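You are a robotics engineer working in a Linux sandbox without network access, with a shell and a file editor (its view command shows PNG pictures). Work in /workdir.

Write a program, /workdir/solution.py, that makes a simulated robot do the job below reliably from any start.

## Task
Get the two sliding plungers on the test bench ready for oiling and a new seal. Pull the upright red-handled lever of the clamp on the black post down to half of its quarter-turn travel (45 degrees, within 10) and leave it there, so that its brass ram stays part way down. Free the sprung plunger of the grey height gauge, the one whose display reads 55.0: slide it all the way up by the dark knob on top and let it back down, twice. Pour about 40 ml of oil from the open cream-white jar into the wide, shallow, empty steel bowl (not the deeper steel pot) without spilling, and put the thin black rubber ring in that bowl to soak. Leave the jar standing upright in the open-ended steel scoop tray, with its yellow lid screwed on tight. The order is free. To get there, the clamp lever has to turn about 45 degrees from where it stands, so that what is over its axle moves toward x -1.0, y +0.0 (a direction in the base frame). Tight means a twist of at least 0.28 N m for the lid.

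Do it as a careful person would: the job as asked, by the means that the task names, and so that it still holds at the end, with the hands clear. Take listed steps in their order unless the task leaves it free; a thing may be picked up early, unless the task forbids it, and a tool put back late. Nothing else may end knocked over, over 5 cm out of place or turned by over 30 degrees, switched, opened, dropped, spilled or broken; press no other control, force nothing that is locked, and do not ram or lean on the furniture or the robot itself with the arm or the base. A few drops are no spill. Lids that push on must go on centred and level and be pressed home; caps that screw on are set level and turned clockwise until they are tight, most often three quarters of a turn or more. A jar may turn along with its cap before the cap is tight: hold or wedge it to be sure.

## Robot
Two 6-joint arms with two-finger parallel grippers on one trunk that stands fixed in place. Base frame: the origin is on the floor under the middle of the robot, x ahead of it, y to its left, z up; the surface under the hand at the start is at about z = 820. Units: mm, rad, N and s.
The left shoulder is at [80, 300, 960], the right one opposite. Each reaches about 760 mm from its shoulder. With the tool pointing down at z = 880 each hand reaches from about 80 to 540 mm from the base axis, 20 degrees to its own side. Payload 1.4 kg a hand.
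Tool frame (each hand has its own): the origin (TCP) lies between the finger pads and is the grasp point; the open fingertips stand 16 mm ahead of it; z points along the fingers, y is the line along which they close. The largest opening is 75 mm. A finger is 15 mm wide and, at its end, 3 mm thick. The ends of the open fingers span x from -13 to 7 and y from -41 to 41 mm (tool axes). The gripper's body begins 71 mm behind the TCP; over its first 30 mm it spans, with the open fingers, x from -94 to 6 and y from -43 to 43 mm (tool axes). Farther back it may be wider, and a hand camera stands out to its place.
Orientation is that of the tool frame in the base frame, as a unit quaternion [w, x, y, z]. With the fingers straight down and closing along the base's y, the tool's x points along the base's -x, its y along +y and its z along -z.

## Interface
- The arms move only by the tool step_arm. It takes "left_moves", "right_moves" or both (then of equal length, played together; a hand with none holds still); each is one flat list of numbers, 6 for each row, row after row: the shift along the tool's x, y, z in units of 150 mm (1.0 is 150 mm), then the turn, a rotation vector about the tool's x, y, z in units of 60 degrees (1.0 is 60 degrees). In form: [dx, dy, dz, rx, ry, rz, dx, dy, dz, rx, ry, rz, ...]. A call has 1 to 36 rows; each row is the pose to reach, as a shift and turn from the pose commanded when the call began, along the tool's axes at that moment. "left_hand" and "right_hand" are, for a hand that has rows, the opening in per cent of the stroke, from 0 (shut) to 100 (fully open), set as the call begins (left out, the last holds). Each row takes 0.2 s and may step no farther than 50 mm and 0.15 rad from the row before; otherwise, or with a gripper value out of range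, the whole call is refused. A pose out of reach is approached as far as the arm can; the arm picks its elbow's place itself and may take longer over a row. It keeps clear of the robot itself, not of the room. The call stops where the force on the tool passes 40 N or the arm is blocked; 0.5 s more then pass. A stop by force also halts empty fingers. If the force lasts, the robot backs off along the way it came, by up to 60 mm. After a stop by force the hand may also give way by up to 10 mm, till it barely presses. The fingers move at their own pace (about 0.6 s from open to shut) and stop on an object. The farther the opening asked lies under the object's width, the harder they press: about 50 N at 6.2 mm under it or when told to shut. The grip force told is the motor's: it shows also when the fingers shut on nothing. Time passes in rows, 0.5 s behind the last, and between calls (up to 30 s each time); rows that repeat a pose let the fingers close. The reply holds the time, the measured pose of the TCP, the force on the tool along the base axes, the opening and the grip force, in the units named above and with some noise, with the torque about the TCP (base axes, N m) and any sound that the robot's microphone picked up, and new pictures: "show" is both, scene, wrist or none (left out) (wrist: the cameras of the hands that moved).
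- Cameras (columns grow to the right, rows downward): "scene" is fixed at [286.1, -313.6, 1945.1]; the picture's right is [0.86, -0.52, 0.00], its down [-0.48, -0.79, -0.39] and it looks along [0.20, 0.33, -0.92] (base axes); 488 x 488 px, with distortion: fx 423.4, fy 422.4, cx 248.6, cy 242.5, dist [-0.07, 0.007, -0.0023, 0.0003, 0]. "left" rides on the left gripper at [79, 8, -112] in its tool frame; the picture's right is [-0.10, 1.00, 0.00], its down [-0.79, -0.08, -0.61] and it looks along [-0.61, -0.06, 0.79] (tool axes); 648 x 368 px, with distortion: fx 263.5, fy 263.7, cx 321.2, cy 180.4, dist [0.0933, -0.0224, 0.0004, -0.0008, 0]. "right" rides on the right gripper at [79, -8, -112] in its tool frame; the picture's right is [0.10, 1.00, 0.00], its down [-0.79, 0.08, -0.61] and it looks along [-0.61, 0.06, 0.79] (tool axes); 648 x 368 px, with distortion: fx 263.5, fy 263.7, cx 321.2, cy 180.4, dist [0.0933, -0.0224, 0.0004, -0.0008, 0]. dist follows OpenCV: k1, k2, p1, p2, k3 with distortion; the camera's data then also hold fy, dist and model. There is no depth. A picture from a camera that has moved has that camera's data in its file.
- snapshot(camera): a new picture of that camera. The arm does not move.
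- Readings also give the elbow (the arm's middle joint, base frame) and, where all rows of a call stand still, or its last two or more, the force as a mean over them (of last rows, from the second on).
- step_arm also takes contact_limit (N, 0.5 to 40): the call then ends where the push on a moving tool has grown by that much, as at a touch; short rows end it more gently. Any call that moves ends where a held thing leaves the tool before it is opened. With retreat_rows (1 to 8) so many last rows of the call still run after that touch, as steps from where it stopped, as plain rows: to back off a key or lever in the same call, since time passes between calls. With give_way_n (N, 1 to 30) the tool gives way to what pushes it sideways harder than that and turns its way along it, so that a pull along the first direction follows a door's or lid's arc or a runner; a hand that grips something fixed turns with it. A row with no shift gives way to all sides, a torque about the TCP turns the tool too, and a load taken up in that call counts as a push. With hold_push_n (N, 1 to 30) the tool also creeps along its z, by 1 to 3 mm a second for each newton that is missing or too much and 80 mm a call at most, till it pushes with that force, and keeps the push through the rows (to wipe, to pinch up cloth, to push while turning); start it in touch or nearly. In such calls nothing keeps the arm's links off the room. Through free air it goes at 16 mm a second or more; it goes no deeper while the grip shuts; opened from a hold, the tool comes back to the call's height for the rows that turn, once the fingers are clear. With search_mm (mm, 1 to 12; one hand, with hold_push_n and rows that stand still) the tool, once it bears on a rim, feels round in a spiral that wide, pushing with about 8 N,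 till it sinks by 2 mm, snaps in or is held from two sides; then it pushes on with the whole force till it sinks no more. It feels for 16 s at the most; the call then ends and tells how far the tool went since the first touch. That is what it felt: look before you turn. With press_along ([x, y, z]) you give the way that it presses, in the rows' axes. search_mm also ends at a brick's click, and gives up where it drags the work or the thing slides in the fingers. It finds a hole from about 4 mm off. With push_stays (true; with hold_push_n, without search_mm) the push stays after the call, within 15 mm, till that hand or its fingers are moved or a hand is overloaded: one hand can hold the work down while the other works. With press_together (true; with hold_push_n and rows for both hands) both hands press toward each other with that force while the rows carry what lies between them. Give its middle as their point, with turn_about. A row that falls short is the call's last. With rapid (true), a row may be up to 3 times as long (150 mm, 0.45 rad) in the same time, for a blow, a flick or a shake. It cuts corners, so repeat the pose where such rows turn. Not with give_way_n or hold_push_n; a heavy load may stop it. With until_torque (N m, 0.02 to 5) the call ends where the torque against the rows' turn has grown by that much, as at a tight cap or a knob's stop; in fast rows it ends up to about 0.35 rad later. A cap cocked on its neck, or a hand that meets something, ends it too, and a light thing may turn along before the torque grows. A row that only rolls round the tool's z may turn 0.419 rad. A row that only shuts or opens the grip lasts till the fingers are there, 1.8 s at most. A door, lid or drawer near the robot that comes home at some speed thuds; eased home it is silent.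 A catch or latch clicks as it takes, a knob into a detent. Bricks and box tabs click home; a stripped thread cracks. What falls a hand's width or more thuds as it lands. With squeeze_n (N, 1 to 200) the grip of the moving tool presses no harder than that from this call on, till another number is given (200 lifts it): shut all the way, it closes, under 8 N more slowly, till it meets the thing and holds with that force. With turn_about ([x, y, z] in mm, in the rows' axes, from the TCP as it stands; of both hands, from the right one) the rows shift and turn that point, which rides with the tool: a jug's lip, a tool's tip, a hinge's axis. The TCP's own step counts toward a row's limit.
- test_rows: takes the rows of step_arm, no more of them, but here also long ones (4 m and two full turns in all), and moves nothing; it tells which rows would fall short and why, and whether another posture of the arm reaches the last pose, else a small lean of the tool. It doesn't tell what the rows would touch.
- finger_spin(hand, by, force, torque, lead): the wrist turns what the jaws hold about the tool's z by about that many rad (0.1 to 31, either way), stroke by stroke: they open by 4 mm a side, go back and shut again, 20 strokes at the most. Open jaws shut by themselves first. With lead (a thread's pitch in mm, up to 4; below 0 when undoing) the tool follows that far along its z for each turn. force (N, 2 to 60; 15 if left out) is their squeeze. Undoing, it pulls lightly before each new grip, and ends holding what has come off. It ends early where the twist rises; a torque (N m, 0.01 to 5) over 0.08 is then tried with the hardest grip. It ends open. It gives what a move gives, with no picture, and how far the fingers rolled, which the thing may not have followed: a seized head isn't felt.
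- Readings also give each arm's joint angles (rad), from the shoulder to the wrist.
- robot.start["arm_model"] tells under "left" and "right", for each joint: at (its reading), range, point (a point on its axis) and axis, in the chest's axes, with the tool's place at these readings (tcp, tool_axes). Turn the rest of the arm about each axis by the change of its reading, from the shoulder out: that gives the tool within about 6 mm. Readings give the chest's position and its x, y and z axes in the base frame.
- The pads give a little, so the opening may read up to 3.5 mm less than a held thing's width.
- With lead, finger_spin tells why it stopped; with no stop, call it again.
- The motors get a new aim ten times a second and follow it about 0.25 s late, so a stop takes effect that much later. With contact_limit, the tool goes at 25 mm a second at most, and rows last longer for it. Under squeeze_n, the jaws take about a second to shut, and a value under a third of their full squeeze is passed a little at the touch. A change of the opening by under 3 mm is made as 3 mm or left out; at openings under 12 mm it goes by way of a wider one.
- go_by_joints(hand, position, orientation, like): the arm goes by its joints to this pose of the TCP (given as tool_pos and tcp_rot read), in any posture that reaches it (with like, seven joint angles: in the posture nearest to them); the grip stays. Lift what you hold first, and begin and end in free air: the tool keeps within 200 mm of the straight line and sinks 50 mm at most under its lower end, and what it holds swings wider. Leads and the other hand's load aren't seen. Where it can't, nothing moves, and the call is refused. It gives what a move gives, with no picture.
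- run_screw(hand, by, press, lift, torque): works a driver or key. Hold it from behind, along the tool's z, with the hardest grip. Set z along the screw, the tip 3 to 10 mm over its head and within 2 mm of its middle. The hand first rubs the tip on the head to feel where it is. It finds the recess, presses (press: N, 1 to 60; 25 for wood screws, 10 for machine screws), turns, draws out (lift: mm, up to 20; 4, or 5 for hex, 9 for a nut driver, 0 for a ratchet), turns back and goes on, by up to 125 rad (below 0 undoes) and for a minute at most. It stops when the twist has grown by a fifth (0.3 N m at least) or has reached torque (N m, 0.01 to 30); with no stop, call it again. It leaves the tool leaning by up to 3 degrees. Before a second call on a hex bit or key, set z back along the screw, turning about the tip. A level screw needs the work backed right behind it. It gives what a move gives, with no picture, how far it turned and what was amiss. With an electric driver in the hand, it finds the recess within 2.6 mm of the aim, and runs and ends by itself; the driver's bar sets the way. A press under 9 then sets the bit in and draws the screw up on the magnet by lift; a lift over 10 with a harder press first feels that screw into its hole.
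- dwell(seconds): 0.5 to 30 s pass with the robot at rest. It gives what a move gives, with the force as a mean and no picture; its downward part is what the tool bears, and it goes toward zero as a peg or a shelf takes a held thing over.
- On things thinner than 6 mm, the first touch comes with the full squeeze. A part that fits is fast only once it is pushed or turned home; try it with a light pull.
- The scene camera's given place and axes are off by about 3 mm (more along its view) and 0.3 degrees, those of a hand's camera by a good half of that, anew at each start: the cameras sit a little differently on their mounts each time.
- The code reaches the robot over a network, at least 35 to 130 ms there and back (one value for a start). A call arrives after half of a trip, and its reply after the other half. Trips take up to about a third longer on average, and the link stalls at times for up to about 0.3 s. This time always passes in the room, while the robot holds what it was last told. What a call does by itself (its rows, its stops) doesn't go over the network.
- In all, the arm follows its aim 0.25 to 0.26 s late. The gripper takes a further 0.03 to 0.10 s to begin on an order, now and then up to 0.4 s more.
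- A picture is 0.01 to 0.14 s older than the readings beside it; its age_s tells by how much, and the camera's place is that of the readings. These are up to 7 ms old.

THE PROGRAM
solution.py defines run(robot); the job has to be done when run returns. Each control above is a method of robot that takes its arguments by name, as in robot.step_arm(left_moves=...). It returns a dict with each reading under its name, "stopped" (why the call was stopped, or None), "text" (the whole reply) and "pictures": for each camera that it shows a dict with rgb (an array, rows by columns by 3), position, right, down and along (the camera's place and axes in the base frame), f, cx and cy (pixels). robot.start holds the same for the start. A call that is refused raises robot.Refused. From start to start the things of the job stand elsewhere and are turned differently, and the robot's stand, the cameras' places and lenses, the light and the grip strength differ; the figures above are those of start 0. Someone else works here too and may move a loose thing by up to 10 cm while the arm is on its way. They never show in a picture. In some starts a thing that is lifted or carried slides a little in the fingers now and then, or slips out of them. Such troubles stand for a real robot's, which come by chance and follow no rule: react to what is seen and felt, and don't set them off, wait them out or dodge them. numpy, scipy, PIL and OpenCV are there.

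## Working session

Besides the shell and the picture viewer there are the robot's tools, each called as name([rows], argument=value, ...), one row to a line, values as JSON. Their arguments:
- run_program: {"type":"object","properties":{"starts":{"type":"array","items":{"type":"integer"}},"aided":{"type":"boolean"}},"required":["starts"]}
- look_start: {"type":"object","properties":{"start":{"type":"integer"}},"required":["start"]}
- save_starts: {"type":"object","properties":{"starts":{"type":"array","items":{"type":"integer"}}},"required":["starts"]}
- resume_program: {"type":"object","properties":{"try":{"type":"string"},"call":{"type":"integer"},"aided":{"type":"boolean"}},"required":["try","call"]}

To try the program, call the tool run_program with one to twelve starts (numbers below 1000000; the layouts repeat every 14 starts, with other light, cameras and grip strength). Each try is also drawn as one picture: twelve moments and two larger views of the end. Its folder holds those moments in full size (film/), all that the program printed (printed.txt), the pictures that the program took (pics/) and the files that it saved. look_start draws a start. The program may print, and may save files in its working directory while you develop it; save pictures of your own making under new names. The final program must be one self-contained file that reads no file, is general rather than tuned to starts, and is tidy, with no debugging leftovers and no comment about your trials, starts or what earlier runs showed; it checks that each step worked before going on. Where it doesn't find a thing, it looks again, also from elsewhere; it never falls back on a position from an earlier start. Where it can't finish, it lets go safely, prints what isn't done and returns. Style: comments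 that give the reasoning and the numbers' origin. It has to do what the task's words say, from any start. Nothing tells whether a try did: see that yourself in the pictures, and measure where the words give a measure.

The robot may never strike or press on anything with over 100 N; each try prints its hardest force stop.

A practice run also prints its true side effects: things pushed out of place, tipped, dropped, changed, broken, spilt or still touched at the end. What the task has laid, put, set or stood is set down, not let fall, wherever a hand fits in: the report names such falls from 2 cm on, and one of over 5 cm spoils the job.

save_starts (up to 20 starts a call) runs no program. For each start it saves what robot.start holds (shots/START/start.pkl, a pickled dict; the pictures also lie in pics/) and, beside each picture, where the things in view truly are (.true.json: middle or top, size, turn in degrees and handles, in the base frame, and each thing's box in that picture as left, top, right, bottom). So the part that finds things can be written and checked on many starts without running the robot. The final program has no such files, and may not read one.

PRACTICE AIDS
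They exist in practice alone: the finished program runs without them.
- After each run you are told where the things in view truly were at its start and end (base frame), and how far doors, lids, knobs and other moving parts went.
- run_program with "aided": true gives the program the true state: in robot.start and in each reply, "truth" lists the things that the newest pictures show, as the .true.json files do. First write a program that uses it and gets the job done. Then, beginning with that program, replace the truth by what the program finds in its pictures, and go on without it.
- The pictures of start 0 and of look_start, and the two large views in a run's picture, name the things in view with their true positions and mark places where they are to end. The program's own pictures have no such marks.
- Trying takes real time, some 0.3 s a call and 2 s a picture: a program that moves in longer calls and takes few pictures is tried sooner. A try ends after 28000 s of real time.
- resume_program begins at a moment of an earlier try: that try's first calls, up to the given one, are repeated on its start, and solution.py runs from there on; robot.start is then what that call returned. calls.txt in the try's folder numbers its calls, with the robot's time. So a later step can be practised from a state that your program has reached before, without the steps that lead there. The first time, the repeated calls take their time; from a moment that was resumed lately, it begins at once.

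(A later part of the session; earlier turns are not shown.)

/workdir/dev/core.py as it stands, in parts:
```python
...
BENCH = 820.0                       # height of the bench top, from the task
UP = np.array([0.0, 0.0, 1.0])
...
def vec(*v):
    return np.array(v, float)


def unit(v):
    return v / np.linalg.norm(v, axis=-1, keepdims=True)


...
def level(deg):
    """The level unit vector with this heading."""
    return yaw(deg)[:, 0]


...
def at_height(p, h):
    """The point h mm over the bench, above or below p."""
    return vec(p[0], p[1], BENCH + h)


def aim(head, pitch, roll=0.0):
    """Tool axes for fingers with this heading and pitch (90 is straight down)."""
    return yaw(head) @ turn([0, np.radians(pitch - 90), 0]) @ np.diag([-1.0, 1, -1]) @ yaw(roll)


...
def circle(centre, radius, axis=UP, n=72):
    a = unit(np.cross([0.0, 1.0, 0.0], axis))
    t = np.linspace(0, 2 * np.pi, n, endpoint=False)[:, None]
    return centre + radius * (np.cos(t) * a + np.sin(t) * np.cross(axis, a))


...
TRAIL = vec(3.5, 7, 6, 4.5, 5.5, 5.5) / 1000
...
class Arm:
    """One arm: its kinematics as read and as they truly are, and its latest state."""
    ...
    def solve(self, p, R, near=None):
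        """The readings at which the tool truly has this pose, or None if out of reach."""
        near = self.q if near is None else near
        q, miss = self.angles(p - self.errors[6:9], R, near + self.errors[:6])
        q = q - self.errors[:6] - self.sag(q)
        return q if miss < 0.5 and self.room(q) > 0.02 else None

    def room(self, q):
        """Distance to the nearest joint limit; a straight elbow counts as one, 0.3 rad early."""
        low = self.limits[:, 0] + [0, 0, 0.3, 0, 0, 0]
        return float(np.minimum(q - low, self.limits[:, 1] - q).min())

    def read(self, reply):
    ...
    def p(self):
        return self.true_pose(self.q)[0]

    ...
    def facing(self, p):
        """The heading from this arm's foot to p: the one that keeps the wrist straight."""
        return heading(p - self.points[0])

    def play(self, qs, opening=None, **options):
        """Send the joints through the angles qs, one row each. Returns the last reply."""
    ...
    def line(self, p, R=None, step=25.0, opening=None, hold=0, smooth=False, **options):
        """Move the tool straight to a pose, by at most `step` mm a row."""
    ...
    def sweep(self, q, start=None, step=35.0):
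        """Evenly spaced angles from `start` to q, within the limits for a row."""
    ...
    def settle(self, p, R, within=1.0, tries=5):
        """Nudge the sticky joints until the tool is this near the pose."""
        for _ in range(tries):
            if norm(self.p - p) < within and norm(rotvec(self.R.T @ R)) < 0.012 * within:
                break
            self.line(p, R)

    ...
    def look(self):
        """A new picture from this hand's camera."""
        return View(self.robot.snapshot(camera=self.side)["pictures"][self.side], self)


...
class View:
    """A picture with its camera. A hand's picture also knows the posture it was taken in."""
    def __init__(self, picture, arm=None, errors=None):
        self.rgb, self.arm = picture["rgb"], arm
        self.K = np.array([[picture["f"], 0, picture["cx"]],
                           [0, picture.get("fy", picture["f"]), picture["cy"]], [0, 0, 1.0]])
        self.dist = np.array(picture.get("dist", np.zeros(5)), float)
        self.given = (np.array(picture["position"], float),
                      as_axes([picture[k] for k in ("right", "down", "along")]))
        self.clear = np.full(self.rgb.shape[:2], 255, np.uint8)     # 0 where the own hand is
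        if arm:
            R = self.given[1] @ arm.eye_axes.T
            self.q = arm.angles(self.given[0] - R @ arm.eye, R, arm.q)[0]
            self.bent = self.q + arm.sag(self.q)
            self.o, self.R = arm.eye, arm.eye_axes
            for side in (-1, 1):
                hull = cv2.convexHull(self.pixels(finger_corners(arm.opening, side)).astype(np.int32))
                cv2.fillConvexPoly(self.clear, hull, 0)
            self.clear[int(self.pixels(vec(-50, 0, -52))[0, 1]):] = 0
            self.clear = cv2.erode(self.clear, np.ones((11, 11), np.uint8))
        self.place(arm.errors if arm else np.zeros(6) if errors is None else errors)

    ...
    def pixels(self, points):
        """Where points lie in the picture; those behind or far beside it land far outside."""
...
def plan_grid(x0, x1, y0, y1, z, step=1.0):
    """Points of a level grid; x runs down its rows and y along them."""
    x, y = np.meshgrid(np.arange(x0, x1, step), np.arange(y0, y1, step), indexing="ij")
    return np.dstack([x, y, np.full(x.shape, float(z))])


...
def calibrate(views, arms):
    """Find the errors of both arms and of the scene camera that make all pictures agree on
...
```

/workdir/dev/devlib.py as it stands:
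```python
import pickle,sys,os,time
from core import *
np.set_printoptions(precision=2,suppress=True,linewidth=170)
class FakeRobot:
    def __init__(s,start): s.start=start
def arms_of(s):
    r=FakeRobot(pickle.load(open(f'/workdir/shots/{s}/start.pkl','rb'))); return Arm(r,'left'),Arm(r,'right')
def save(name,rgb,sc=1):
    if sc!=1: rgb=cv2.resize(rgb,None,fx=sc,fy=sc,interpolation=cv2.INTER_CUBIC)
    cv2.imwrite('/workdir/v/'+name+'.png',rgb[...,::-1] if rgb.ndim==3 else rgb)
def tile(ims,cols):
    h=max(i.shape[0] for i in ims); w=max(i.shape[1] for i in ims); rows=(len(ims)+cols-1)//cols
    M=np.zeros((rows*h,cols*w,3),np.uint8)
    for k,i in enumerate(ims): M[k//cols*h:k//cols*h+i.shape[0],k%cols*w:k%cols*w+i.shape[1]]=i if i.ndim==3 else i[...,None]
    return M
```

View /workdir/v/a.png

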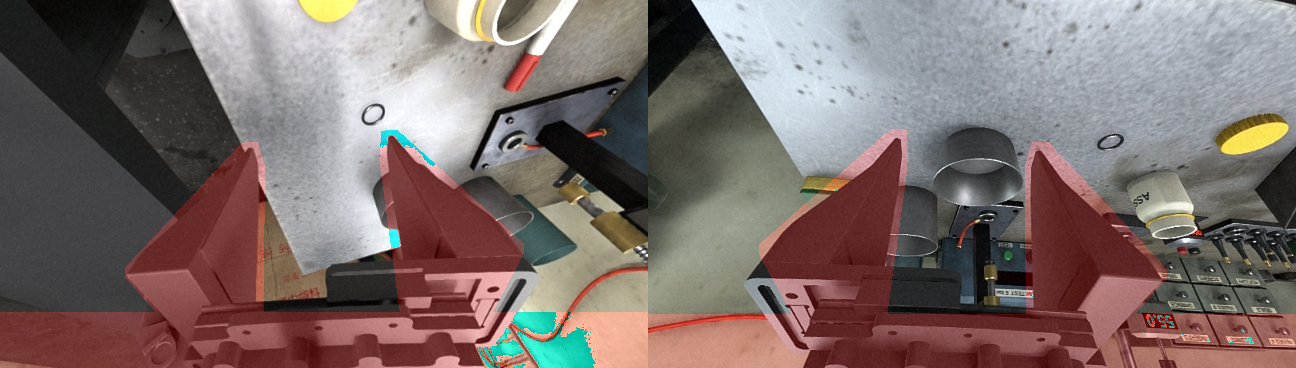

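```bash
cd /workdir/dev; sed -i 's/self.pixels(vec(-50, 0, -52))/self.pixels(vec(7, 0, -60))/' core.py
cat > survey.py <<'E'

# Postures for the first look round, for the left hand (mirrored for the right): x, y, height
# over the bench, heading, pitch and roll. They stay over the loose things and short of the
# fixtures, and bend the wrist in many ways so that each joint's error shows by itself.
SURVEY = [(300, 370, 165, 10, 85, 0), (340, 290, 160, 25, 75, 70), (330, 190, 160, -15, 88, -55),
          (390, 120, 150, -40, 65, 0), (350, 80, 160, -25, 80, 45), (400, 210, 175, -50, 70, -45),
          (440, 300, 170, -20, 72, 20), (290, 250, 190, -10, 60, -15)]
PARK = (250, 420, 200, 30, 65, 0)       # out of the way and out of the scene camera's sight line


def posture(arm, spec):
    x, y, h, head, pitch, roll = spec
    return at_height((x, arm.out * y), h), aim(arm.out * head, pitch, arm.out * roll)


def look_round(robot, arms):
    views = []
    for arm in arms:
        arm.line(*posture(arm, (360, 300, 150, 0, 80, 0)), step=30)
    for arm in arms:
        for spec in SURVEY + [PARK]:
            arm.play(arm.sweep(arm.solve(*posture(arm, spec))))
            if spec is not PARK:
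                views.append(arm.look())
    views.append(View(robot.snapshot(camera="scene")["pictures"]["scene"]))
    return views
E
cat > spy.py <<'E'

import pickle as _pk, time as _tm
class Spy:
    def __init__(s,r): s.r=r; s.start=r.start; s.Refused=r.Refused; s.log=[]; s.tag=''; s.truth=r.start.get('truth'); s.n=0
    def __getattr__(s,n):
        f=getattr(s.r,n)
        def g(**kw):
            r=f(**kw); s.n+=1
            if r.get('truth'): s.truth=r['truth']
            s.log.append((n,{k:v for k,v in kw.items() if 'moves' not in k},r,s.tag)); s.last=r; return r
        return g
    def thing(s,name):
        return next((t for t in s.truth if t['name']==name and 'centre' in t),None)
_f=open('out.txt','w')
def P(*a): print(*a,file=_f,flush=True)
def st(a): return f"{a.side} p={a.p.round(1)} z={a.R[:,2].round(3)} F={a.force} T={a.torque} open={a.opening} gf={a.squeeze}"
_views=[]
_vi=View.__init__
def _init(self,*a,**k):
    _vi(self,*a,**k); _views.append(self); self.tag=_spy[0].tag if _spy else ''; self.call=_spy[0].n if _spy else 0
    if self.arm: self.lean=self.arm.lean.copy(); self.opening=self.arm.opening
    self.truth=_spy[0].truth if _spy else None
View.__init__=_init
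_spy=[]
def dump(robot):
    arms={v.arm.side:{k:x for k,x in v.arm.__dict__.items() if k!='robot'} for v in _views if v.arm}
    V=[dict(v.__dict__,arm=v.arm.side if v.arm else None) for v in _views]
    L=[(n,kw,{k:x for k,x in r.items() if k!='pictures'},t) for n,kw,r,t in robot.log]
    _pk.dump(dict(arms=arms,views=V,calls=L,truth0=robot.start.get('truth')),open('log.pkl','wb'))
def spied(main):
    def run(robot):
        np.set_printoptions(precision=2,suppress=True,linewidth=150)
        r=Spy(robot); _spy.append(r)
        try: main(r)
        finally: dump(r)
    return run
E
cat >> devlib.py <<'E'
import glob
def load(run):
    if not os.path.isdir(run): run=sorted(glob.glob(f'/workdir/runs/{run}*'))[-1]
    d=pickle.load(open(run+'/log.pkl','rb')); arms={}
    for k,x in d['arms'].items(): a=Arm.__new__(Arm); a.__dict__.update(x); arms[k]=a
    V=[]
    for x in d['views']: v=View.__new__(View); v.__dict__.update(x); v.arm=arms.get(x['arm']); V.append(v)
    d['V']=V; d['A']=arms; return d
def truth(T,name): return next((t for t in T if t['name']==name and 'centre' in t),None)
def draw(v,curves,box=None,sc=4,gamma=1):
    if box is None:
        uv=v.pixels(np.vstack(curves)); lo=np.maximum(uv.min(0)-15,0).astype(int); hi=(uv.max(0)+15).astype(int); box=(*lo,*hi)
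    im=v.rgb[box[1]:box[3],box[0]:box[2]]; im=(255*(im/255.)**gamma).astype(np.uint8)
    im=cv2.resize(im,None,fx=sc,fy=sc,interpolation=cv2.INTER_CUBIC)
    cols=[(255,0,0),(0,255,0),(0,128,255),(255,0,255),(0,255,255)]
    for k,c in enumerate(curves):
        for u in (v.pixels(c)-box[:2]+.5)*sc-.5: cv2.circle(im,(int(round(u[0])),int(round(u[1]))),1,cols[k%5],-1)
    return im
E
cat > e4.py <<'E'
@spied
def run(robot):
    L,R=Arm(robot,'left'),Arm(robot,'right'); T={t['name']:t for t in robot.start['truth'] if 'centre' in t}
    V=look_round(robot,[L,R]); P(calibrate(V,[L,R]))
    def go(a,p,Rr,tag):
        q=a.solve(p,Rr)
        if q is None: P('no reach',tag); return
        a.play(a.sweep(q)); e=a.p-p; a.settle(p,Rr); P(tag,e,a.p-p); robot.tag=tag; a.look()
    def see(a,target,head,pitch,down,dist,tag,roll=0):
        "camera at this distance from the target, looking `down` degrees below the level"
        Rr=aim(head,pitch,roll); d=level(head)*np.cos(np.radians(down))-UP*np.sin(np.radians(down))
        go(a,target-d*dist-Rr@a.eye,Rr,tag)
    C=lambda n:vec(*T[n]['centre']); jar=at_height(C('assembly oil jar'),88); h=L.facing(jar)
    go(L,vec(330,200,1000),aim(-20,70),'via')
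    see(L,jar,h,75,52,175,'jar52'); see(L,jar,h,75,60,175,'jar60'); see(L,jar,h,80,66,170,'jar66'); see(L,jar,h+25,75,55,200,'jar55')
    see(L,jar-UP*40,h,50,30,260,'jar30')
    lid=C('lid'); see(L,lid,L.facing(lid),85,60,200,'lid'); see(L,lid,L.facing(lid)+20,60,40,240,'lid40')
    tr=C('steel scoop tray'); go(L,vec(330,200,1000),aim(-20,70),'via')
    for dh in (-35,0,35): see(L,tr,L.facing(tr)+dh,75,58,260,'tray')
    knob=vec(*T['gauge lifting knob']['handles'][0]); go(L,vec(400,200,1060),aim(-20,40),'via')
    see(L,knob,L.facing(knob),25,0,200,'knob'); see(L,knob,L.facing(knob)+25,25,5,200,'knob'); see(L,knob,L.facing(knob)-20,25,5,200,'knob')
    go(L,vec(400,200,1060),aim(-20,40),'via'); go(L,*posture(L,PARK),'park')
    go(R,vec(330,-250,1000),aim(10,70),'via')
    b=C('weighing bowl'); see(R,b,R.facing(b),75,58,230,'bowl'); see(R,b,R.facing(b)+20,55,35,280,'bowl')
    b=C('rubber o-ring'); see(R,b,R.facing(b),85,58,220,'ring')
    lev=vec(*T['clamp lever']['handles'][0]); go(R,vec(400,-250,1060),aim(10,40),'via')
    see(R,lev-UP*30,R.facing(lev),25,0,230,'lever'); see(R,lev-UP*30,R.facing(lev)+30,25,0,230,'lever'); see(R,lev-UP*30,R.facing(lev)-25,25,0,230,'lever')
E
cat core.py survey.py spy.py e4.py > ../solution.py; python3 - <<'E'
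from devlib import *
exec(open('survey.py').read())
L,R=arms_of(0)
for a in (L,R):
  for s in SURVEY+[PARK]:
    q=a.solve(*posture(a,s)); print(q, a.room(q) if q is not None else None)
E
```

```text
[-0.27 -0.    1.77  1.26  1.56 -0.1 ] 0.2759884790838594
[ 0.22 -0.04  1.85  1.09  1.73 -0.59] 0.4435124931813399
[0.26 0.12 1.67 1.29 1.57 0.96] 0.24382031991548514
[ 0.48  0.16  1.68  0.85  1.48 -0.2 ] 0.6885684077076912
[ 0.73  0.34  1.39  1.22  1.62 -0.5 ] 0.31899313643461036
[0.14 0.22 1.5  1.13 1.34 0.08] 0.40765006625376476
[ 0.03  0.26  1.45  1.1   1.47 -0.66] 0.4374127366149909
[ 0.16 -0.46  2.08  0.98  1.57  0.25] 0.560846915321214
[-0.57 -0.4   1.98  1.11  1.55 -0.04] 0.4289748769948527
[-0.27 -0.    1.77  1.26  1.56 -0.1 ] 0.2758953784368454
[ 0.22 -0.04  1.85  1.09  1.73 -0.59] 0.44346461672090687
[0.26 0.12 1.67 1.29 1.57 0.96] 0.24371892183406718
[ 0.48  0.16  1.68  0.85  1.48 -0.2 ] 0.6886409209187421
[ 0.73  0.34  1.39  1.22  1.62 -0.5 ] 0.319147182578728
[0.14 0.22 1.5  1.13 1.34 0.08] 0.4076881699415005
[ 0.03  0.26  1.45  1.1   1.47 -0.66] 0.43756783760140583
[ 0.16 -0.46  2.08  0.98  1.57  0.25] 0.5606981542051764
[-0.57 -0.4   1.98  1.11  1.55 -0.04] 0.42883294176312914
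```

run_program(starts=[7], aided=true)

```text
start 7: the program ran to its end; ended at 162 s after 150 calls; force stops 0; side effects: none; picture: runs/006_start7/film.png
truly, at the start (base frame, mm): clamp lever middle [688.0, -208.0, 1068.0], turned to 0.0 degrees (shut 0.0, open 90.0); gauge lifting knob middle [670.0, 110.0, 1030.0], slid to -0.0 (shut 0.0, open 40.0); rubber o-ring middle [304.0, -89.0, 822.0], turned 153.0 degrees; weigh bowl top [462.0, -121.0, 824.0], turned -54.0 degrees; assembly oil jar middle [519.0, 50.0, 864.0], turned -132.0 degrees; weighing bowl middle [462.0, -121.0, 848.0], turned -54.0 degrees; steel scoop tray top [395.0, 268.0, 822.0], turned 76.0 degrees; steel scoop tray middle [384.0, 246.0, 855.0], turned 76.0 degrees; lid middle [390.0, 80.0, 827.0], turned -180.0 degrees; dust cap middle [628.0, 386.0, 889.0], turned -180.0 degrees; capped sample valve middle [628.0, 386.0, 862.0], turned -180.0 degrees; water pot middle [650.0, -330.0, 865.0], turned 180.0 degrees; tally button middle [650.0, 242.0, 880.0], slid to -0.0 (shut 0.0, open 4.0); dust cap middle [628.0, 434.0, 889.0], turned -180.0 degrees; capped sample valve middle [628.0, 434.0, 862.0], turned -180.0 degrees; tally zero button middle [650.0, 215.0, 880.0], slid to -0.0 (shut 0.0, open 4.0)
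truly, at the end (base frame, mm): clamp lever middle [688.0, -208.0, 1068.0], turned to 0.0 degrees (shut 0.0, open 90.0); gauge lifting knob middle [670.0, 110.0, 1030.0], slid to -0.0 (shut 0.0, open 40.0); rubber o-ring middle [304.0, -89.0, 822.0], turned 153.0 degrees; weigh bowl top [462.0, -121.0, 824.0], turned -54.0 degrees; assembly oil jar middle [519.0, 50.0, 864.0], turned -132.0 degrees; weighing bowl middle [462.0, -121.0, 848.0], turned -54.0 degrees; steel scoop tray top [395.0, 268.0, 822.0], turned 76.0 degrees; clamp ram middle [660.0, -180.0, 982.0], slid to 0.0 (shut 0.0, open 33.0); steel scoop tray middle [384.0, 246.0, 855.0], turned 76.0 degrees; water pot middle [650.0, -330.0, 865.0], turned 180.0 degrees; marker cap middle [623.0, -60.0, 830.0], turned -10.0 degrees; marker pen middle [632.0, -10.0, 829.0], turned -10.0 degrees; test button middle [820.0, -90.0, 862.0], slid to -0.0 (shut 0.0, open 4.0); tester power switch middle [817.0, -25.0, 862.0], turned to 0.0 degrees (shut 0.0, open 60.0); sponge middle [630.0, -445.0, 836.0]; water beaker middle [770.0, -430.0, 885.0], turned -180.0 degrees
truly, parts that move: clamp lever turns from 0 (shut) to 90 (open) degrees: 0 at the start, 0 to 0 on the way, 0 at the end; gauge lifting knob slides from 0 (shut) to 40 (open) mm: -0 at the start, -0 to -0 on the way, -0 at the end; tally button slides from 0 (shut) to 4 (open) mm: -0 at the start, -0 to -0 on the way, -0 at the end; tally zero button slides from 0 (shut) to 4 (open) mm: -0 at the start, -0 to -0 on the way, -0 at the end; clamp ram slides from 0 (shut) to 33 (open) mm: 0 at the start, 0 to 0 on the way, 0 at the end; sprung seal head slides from 0 (shut) to 5 (open) mm: -0 at the start, -0 to -0 on the way, -0 at the end; tester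 power switch turns from 0 (shut) to 60 (open) degrees: 0 at the start, 0 to 0 on the way, 0 at the end; test button slides from 0 (shut) to 4 (open) mm: -0 at the start, -0 to -0 on the way, -0 at the end
```

```bash
cd /workdir/dev; cat $(ls -d ../runs/* | tail -1)/out.txt; python3 - <<'E'
from devlib import *
d=load('006'); V=d['V']
save('a',tile([v.rgb[:270] for v in V[:16]],4),0.75)
save('b',tile([v.rgb[:270] for v in V[17:] if v.tag not in('via','park')],3))
E
```

```text
(array([-0.3 , -0.24, -0.44,  0.  , -0.  , -0.  ]), [np.int64(8), np.int64(8)])
via [-2.28  0.21 -0.17] [ 0.14 -0.87 -0.3 ]
no reach jar52
no reach jar60
no reach jar66
no reach jar55
jar30 [-0.12 -0.17  3.52] [ 0.2   0.33 -0.47]
lid [-1.26 -0.98  0.06] [ 0.21 -0.78  0.11]
lid40 [ 1.12 -0.64 -1.22] [-0.82  0.23 -0.43]
via [-2.   -0.23  1.3 ] [0.13 0.55 0.93]
tray [-0.16  0.28 -1.38] [-0.55 -0.7  -0.26]
tray [-1.43  0.55  0.89] [-0.32 -1.44  0.1 ]
tray [ 0.33  0.71 -0.23] [ 0.33  0.71 -0.23]
via [-0.22 -1.3   0.74] [-0.33  0.23  0.66]
knob [-1.24 -0.66  0.44] [1.57 0.46 3.52]
knob [-2.83  0.55  7.18] [-0.6   0.05 -0.24]
knob [ 1.22  1.34 -2.97] [-0.11  0.44 -0.24]
via [2.01 0.68 4.9 ] [-0.52 -0.38 -0.75]
park [ 0.02 -0.83  2.24] [ 0.45 -0.6  -1.21]
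via [-0.21 -1.02  2.47] [0.5  0.33 0.67]
bowl [-1.92  0.68  0.34] [ 0.87 -1.27 -0.41]
bowl [1.83 2.52 2.54] [ 0.13 -0.45  0.21]
ring [1.22 1.15 0.12] [ 0.45 -0.44  0.05]
via [-1.56  0.92 -0.17] [-0.    0.82 -2.83]
lever [-0.26 -2.18  3.15] [ 0.51  0.99 -1.41]
lever [-0.95  1.03  2.62] [ 0.41 -0.17 -0.49]
lever [-0.01  1.94 -3.61] [-0.84 -1.14  3.9 ]
```

View /workdir/v/a.png

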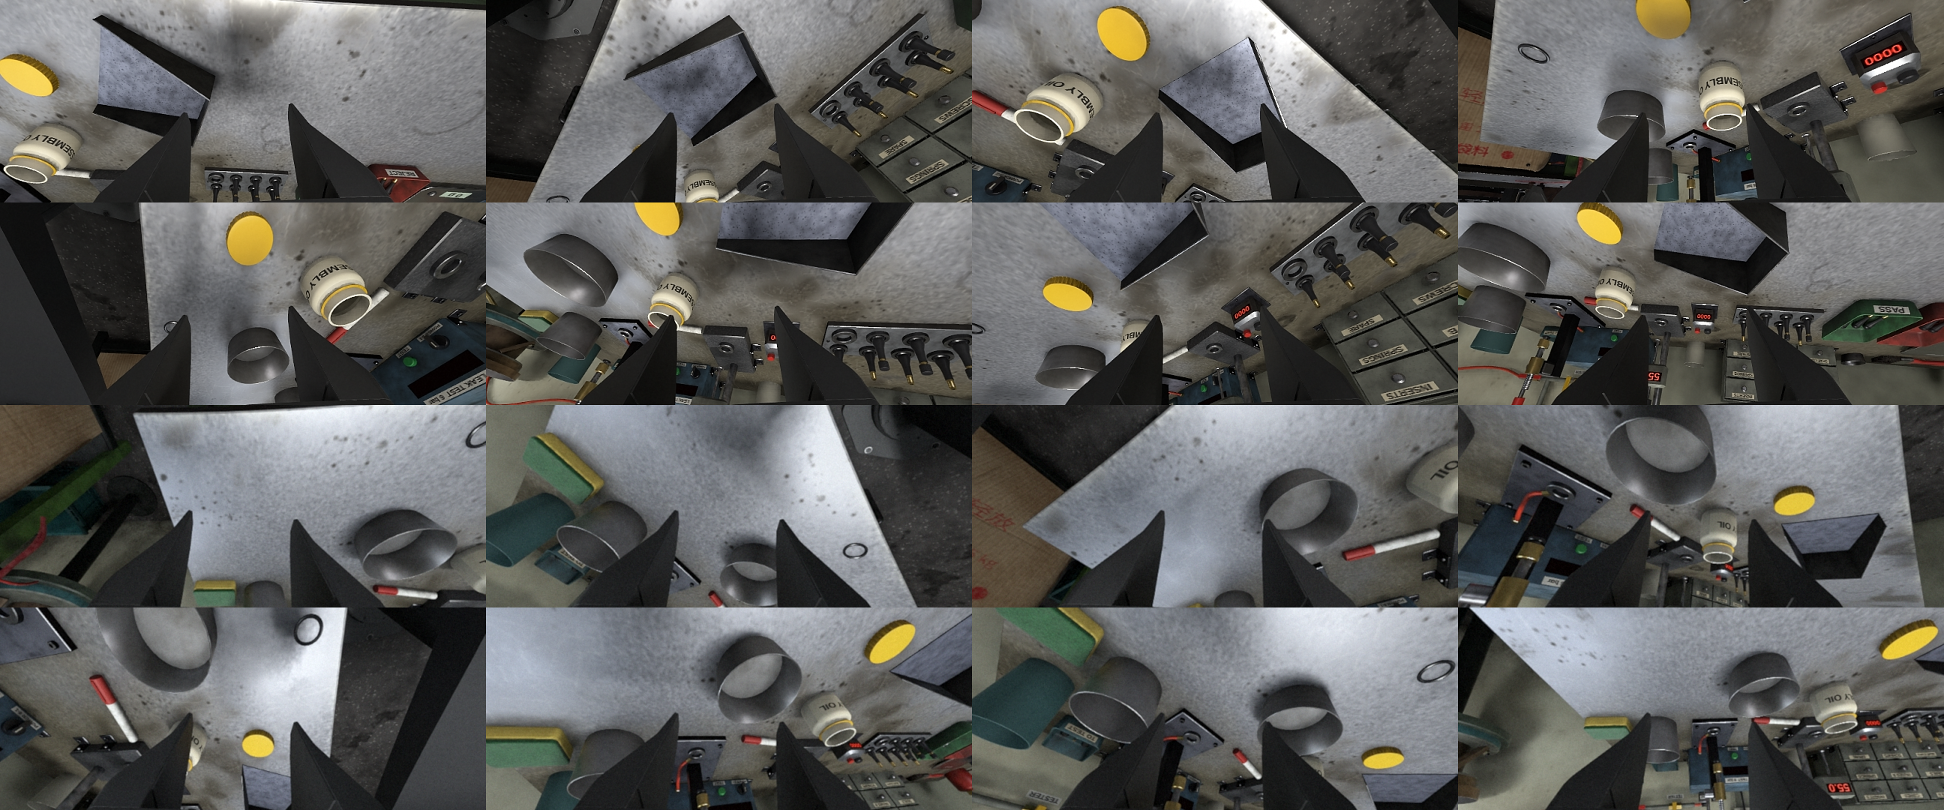

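View /workdir/v/b.png

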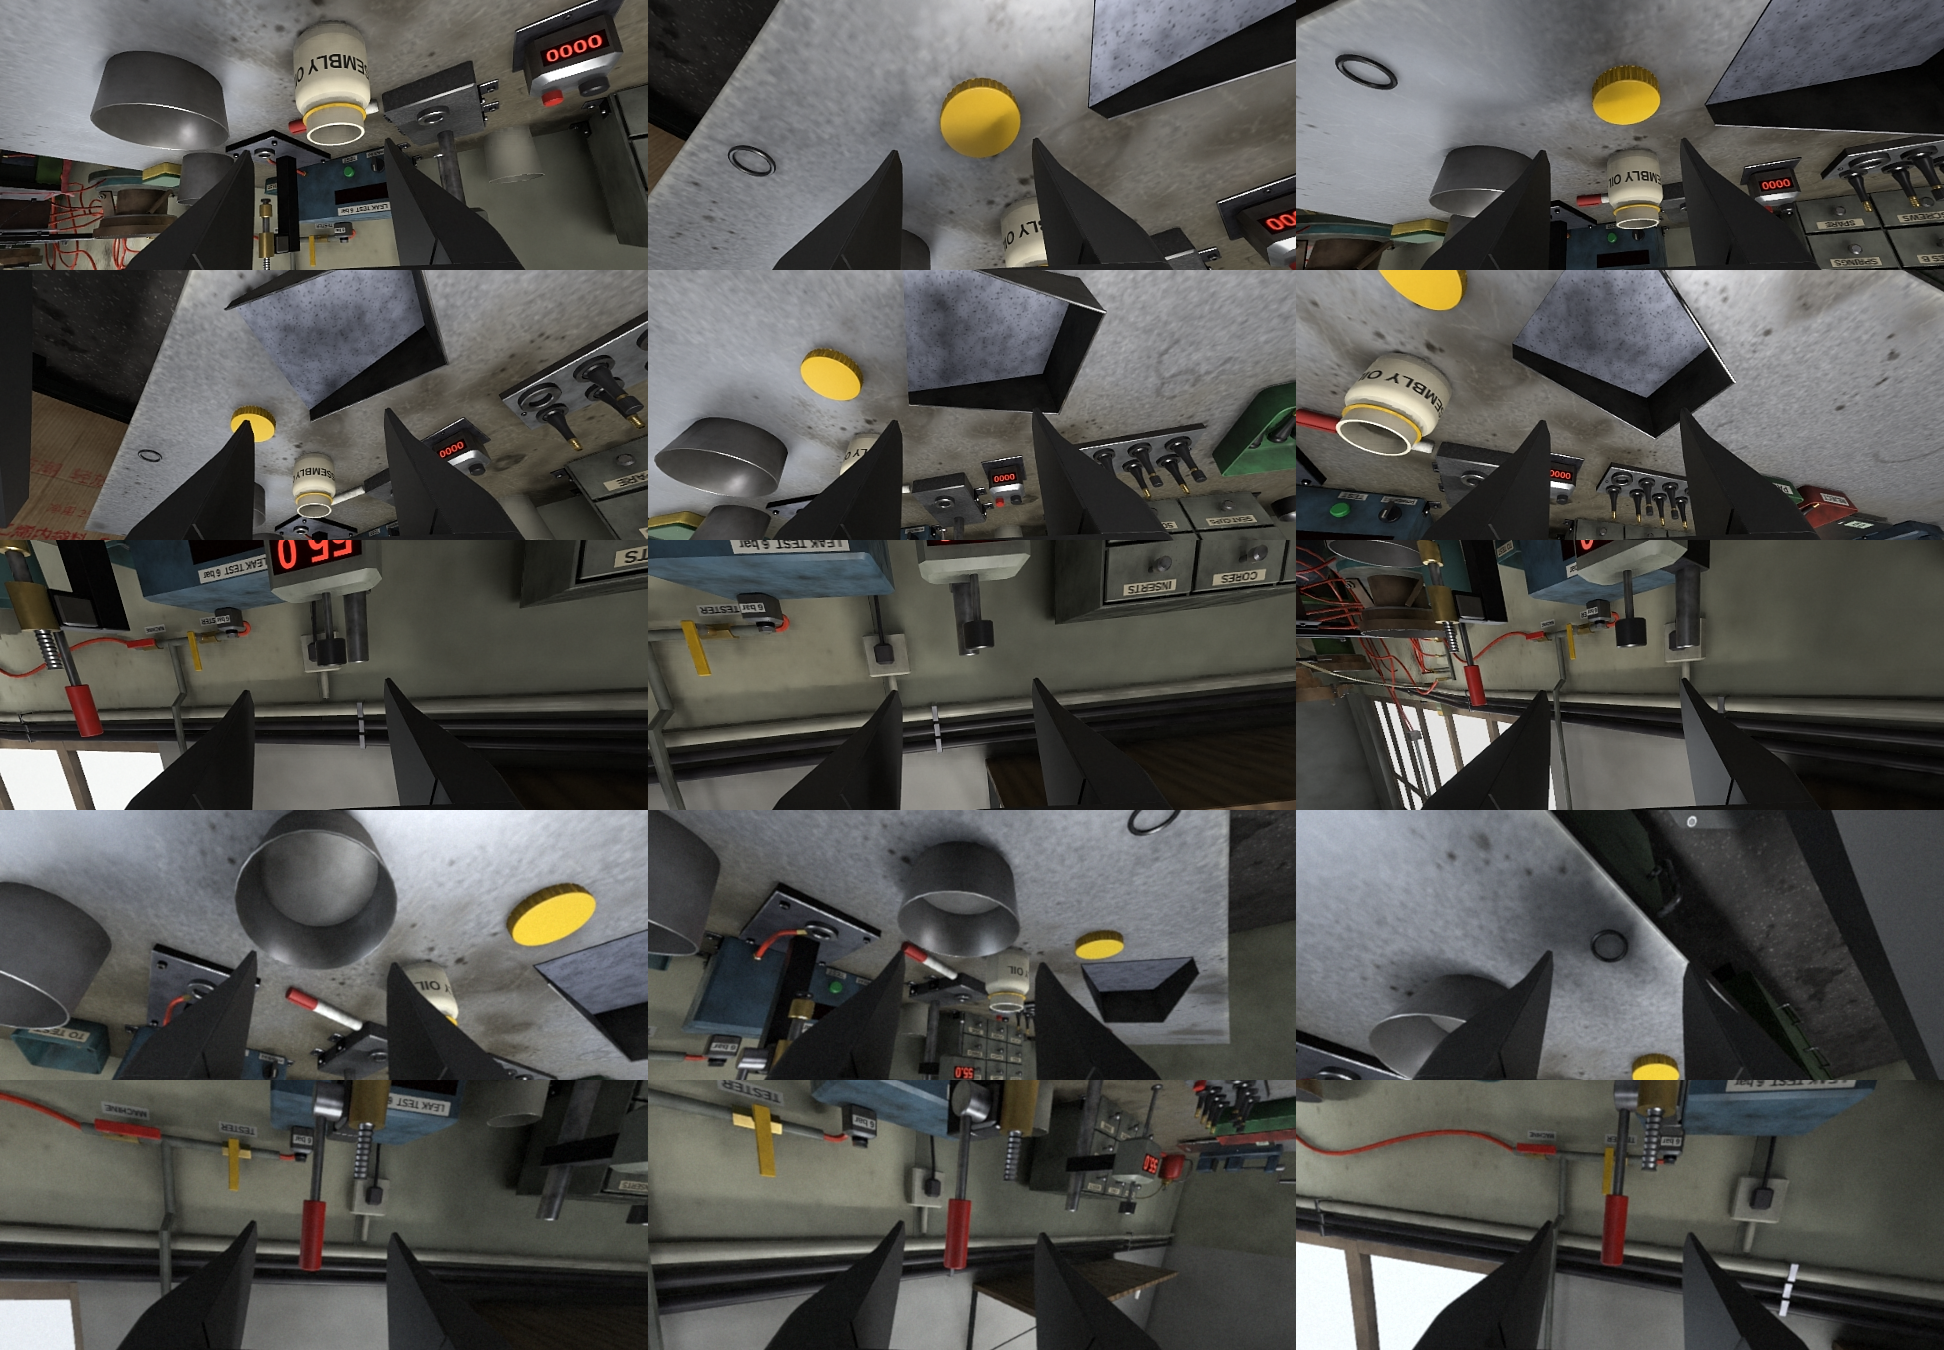

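```bash
cd /workdir/dev
cat >> devlib.py <<'E'
def side_view(v,c,w,h0,h1,sc=5,gamma=0.7,n=None):
    d=unit((c-v.o)*[1,1,0]) if n is None else n; r=np.cross(d,UP); a,b=np.meshgrid(np.arange(-w,w,1/sc),np.arange(h1,h0,-1/sc))
    G=at_height(c,0)+a[...,None]*r+b[...,None]*UP
    im=cv2.remap(v.rgb,v.pixels(G).astype(np.float32),None,cv2.INTER_CUBIC); im=(255*(im/255.)**gamma).astype(np.uint8)
    for k in range(-w//10*10,w,10): im[::4,int((k+w)*sc)]=(255,0,0) if k==0 else (0,255,0)
    for k in range(h0//10*10+10,h1,10):
        im[int((h1-k)*sc),::4]=(0,255,0); cv2.putText(im,str(k),(0,int((h1-k)*sc)),0,.4,(255,255,0))
    return im
E
python3 - <<'E'
from devlib import *
d=load('006'); V=d['V']; T=d['truth0']
g=lambda t:[v for v in V if v.tag==t]
k=vec(670,110,0); l=vec(688,-209,0)
print([v.o for v in g('knob')],[v.o for v in g('lever')])
save('a',tile([side_view(g('knob')[0],k,45,170,270),side_view(g('knob')[2],k,45,170,270),side_view(V[7],k,45,170,270)]+[side_view(v,l,57,160,325,4) for v in g('lever')],3))
E
```

```text
[array([ 482.36,  172.56, 1070.03]), array([ 472.52,   85.54, 1085.17]), array([ 513.53,  232.99, 1084.91])] [array([ 460.86, -242.61, 1075.97]), array([ 508.07, -352.66, 1077.8 ]), array([ 466.39, -143.44, 1081.  ])]
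```

View /workdir/v/a.png

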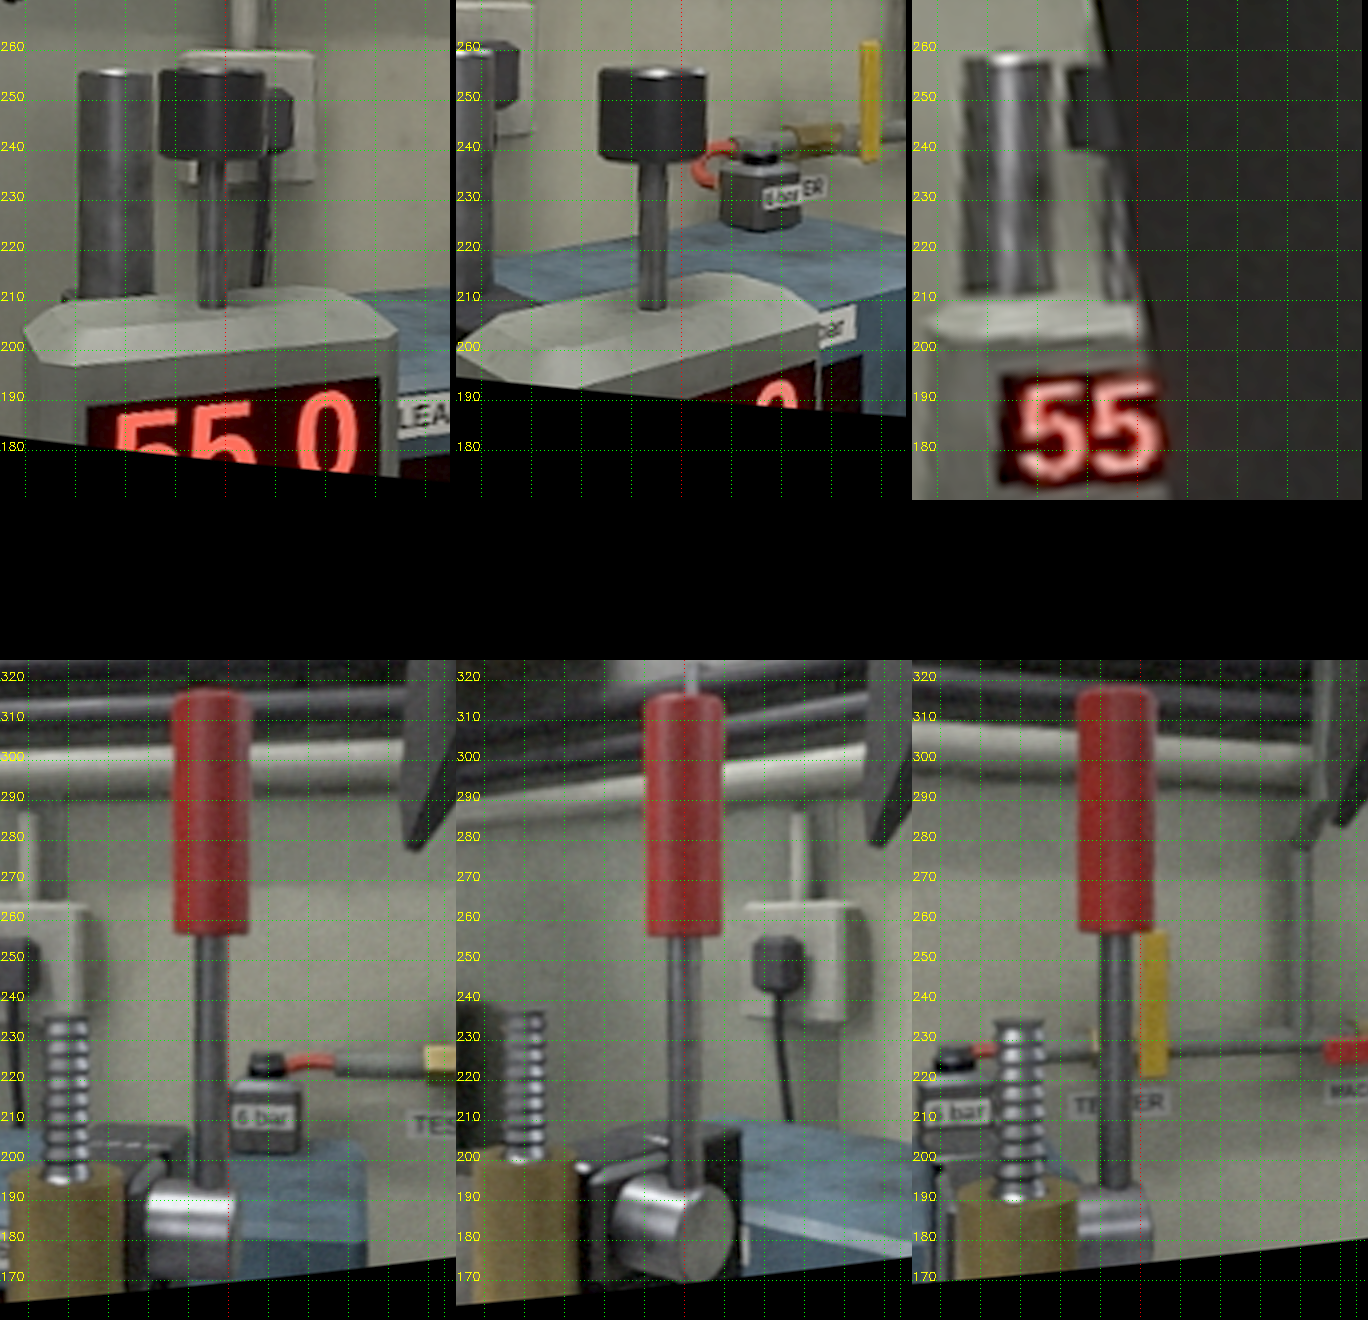

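```bash
cd /workdir/dev
cat > t8.py <<'E'
from devlib import *
from scipy.optimize import least_squares
d=load('006'); V=d['V']; T=d['truth0']
g=lambda t:[v for v in V if v.tag==t]
j=vec(519+2,50+3,0)
ims=[side_view(g('jar30')[0],j,45,-25,110,5,1),side_view(g('lid40')[0],vec(392,83,0),45,-30,45,6,1),side_view(g('bowl')[1],vec(464,-118,0),70,-50,105,4.3,.7)]
def top(v,c,h,w,sc,gamma=.6):
    G=plan_grid(c[0]-w,c[0]+w,c[1]-w,c[1]+w,BENCH+h,1/sc); im=cv2.remap(v.rgb,v.pixels(G).astype(np.float32),None,cv2.INTER_CUBIC); im=(255*(im/255.)**gamma).astype(np.uint8)
    for k in range(0,2*w,20): im[::4,int(k*sc)]=(0,255,0); im[int(k*sc),::4]=(0,255,0)
    return im
ims+=[top(v,(384,246),h,120,2.5) for v,h in ((V[1],2),(V[2],2),(V[0],70))]
save('a',tile(ims,3))
E
python3 t8.py
```

```text
(no output)
```

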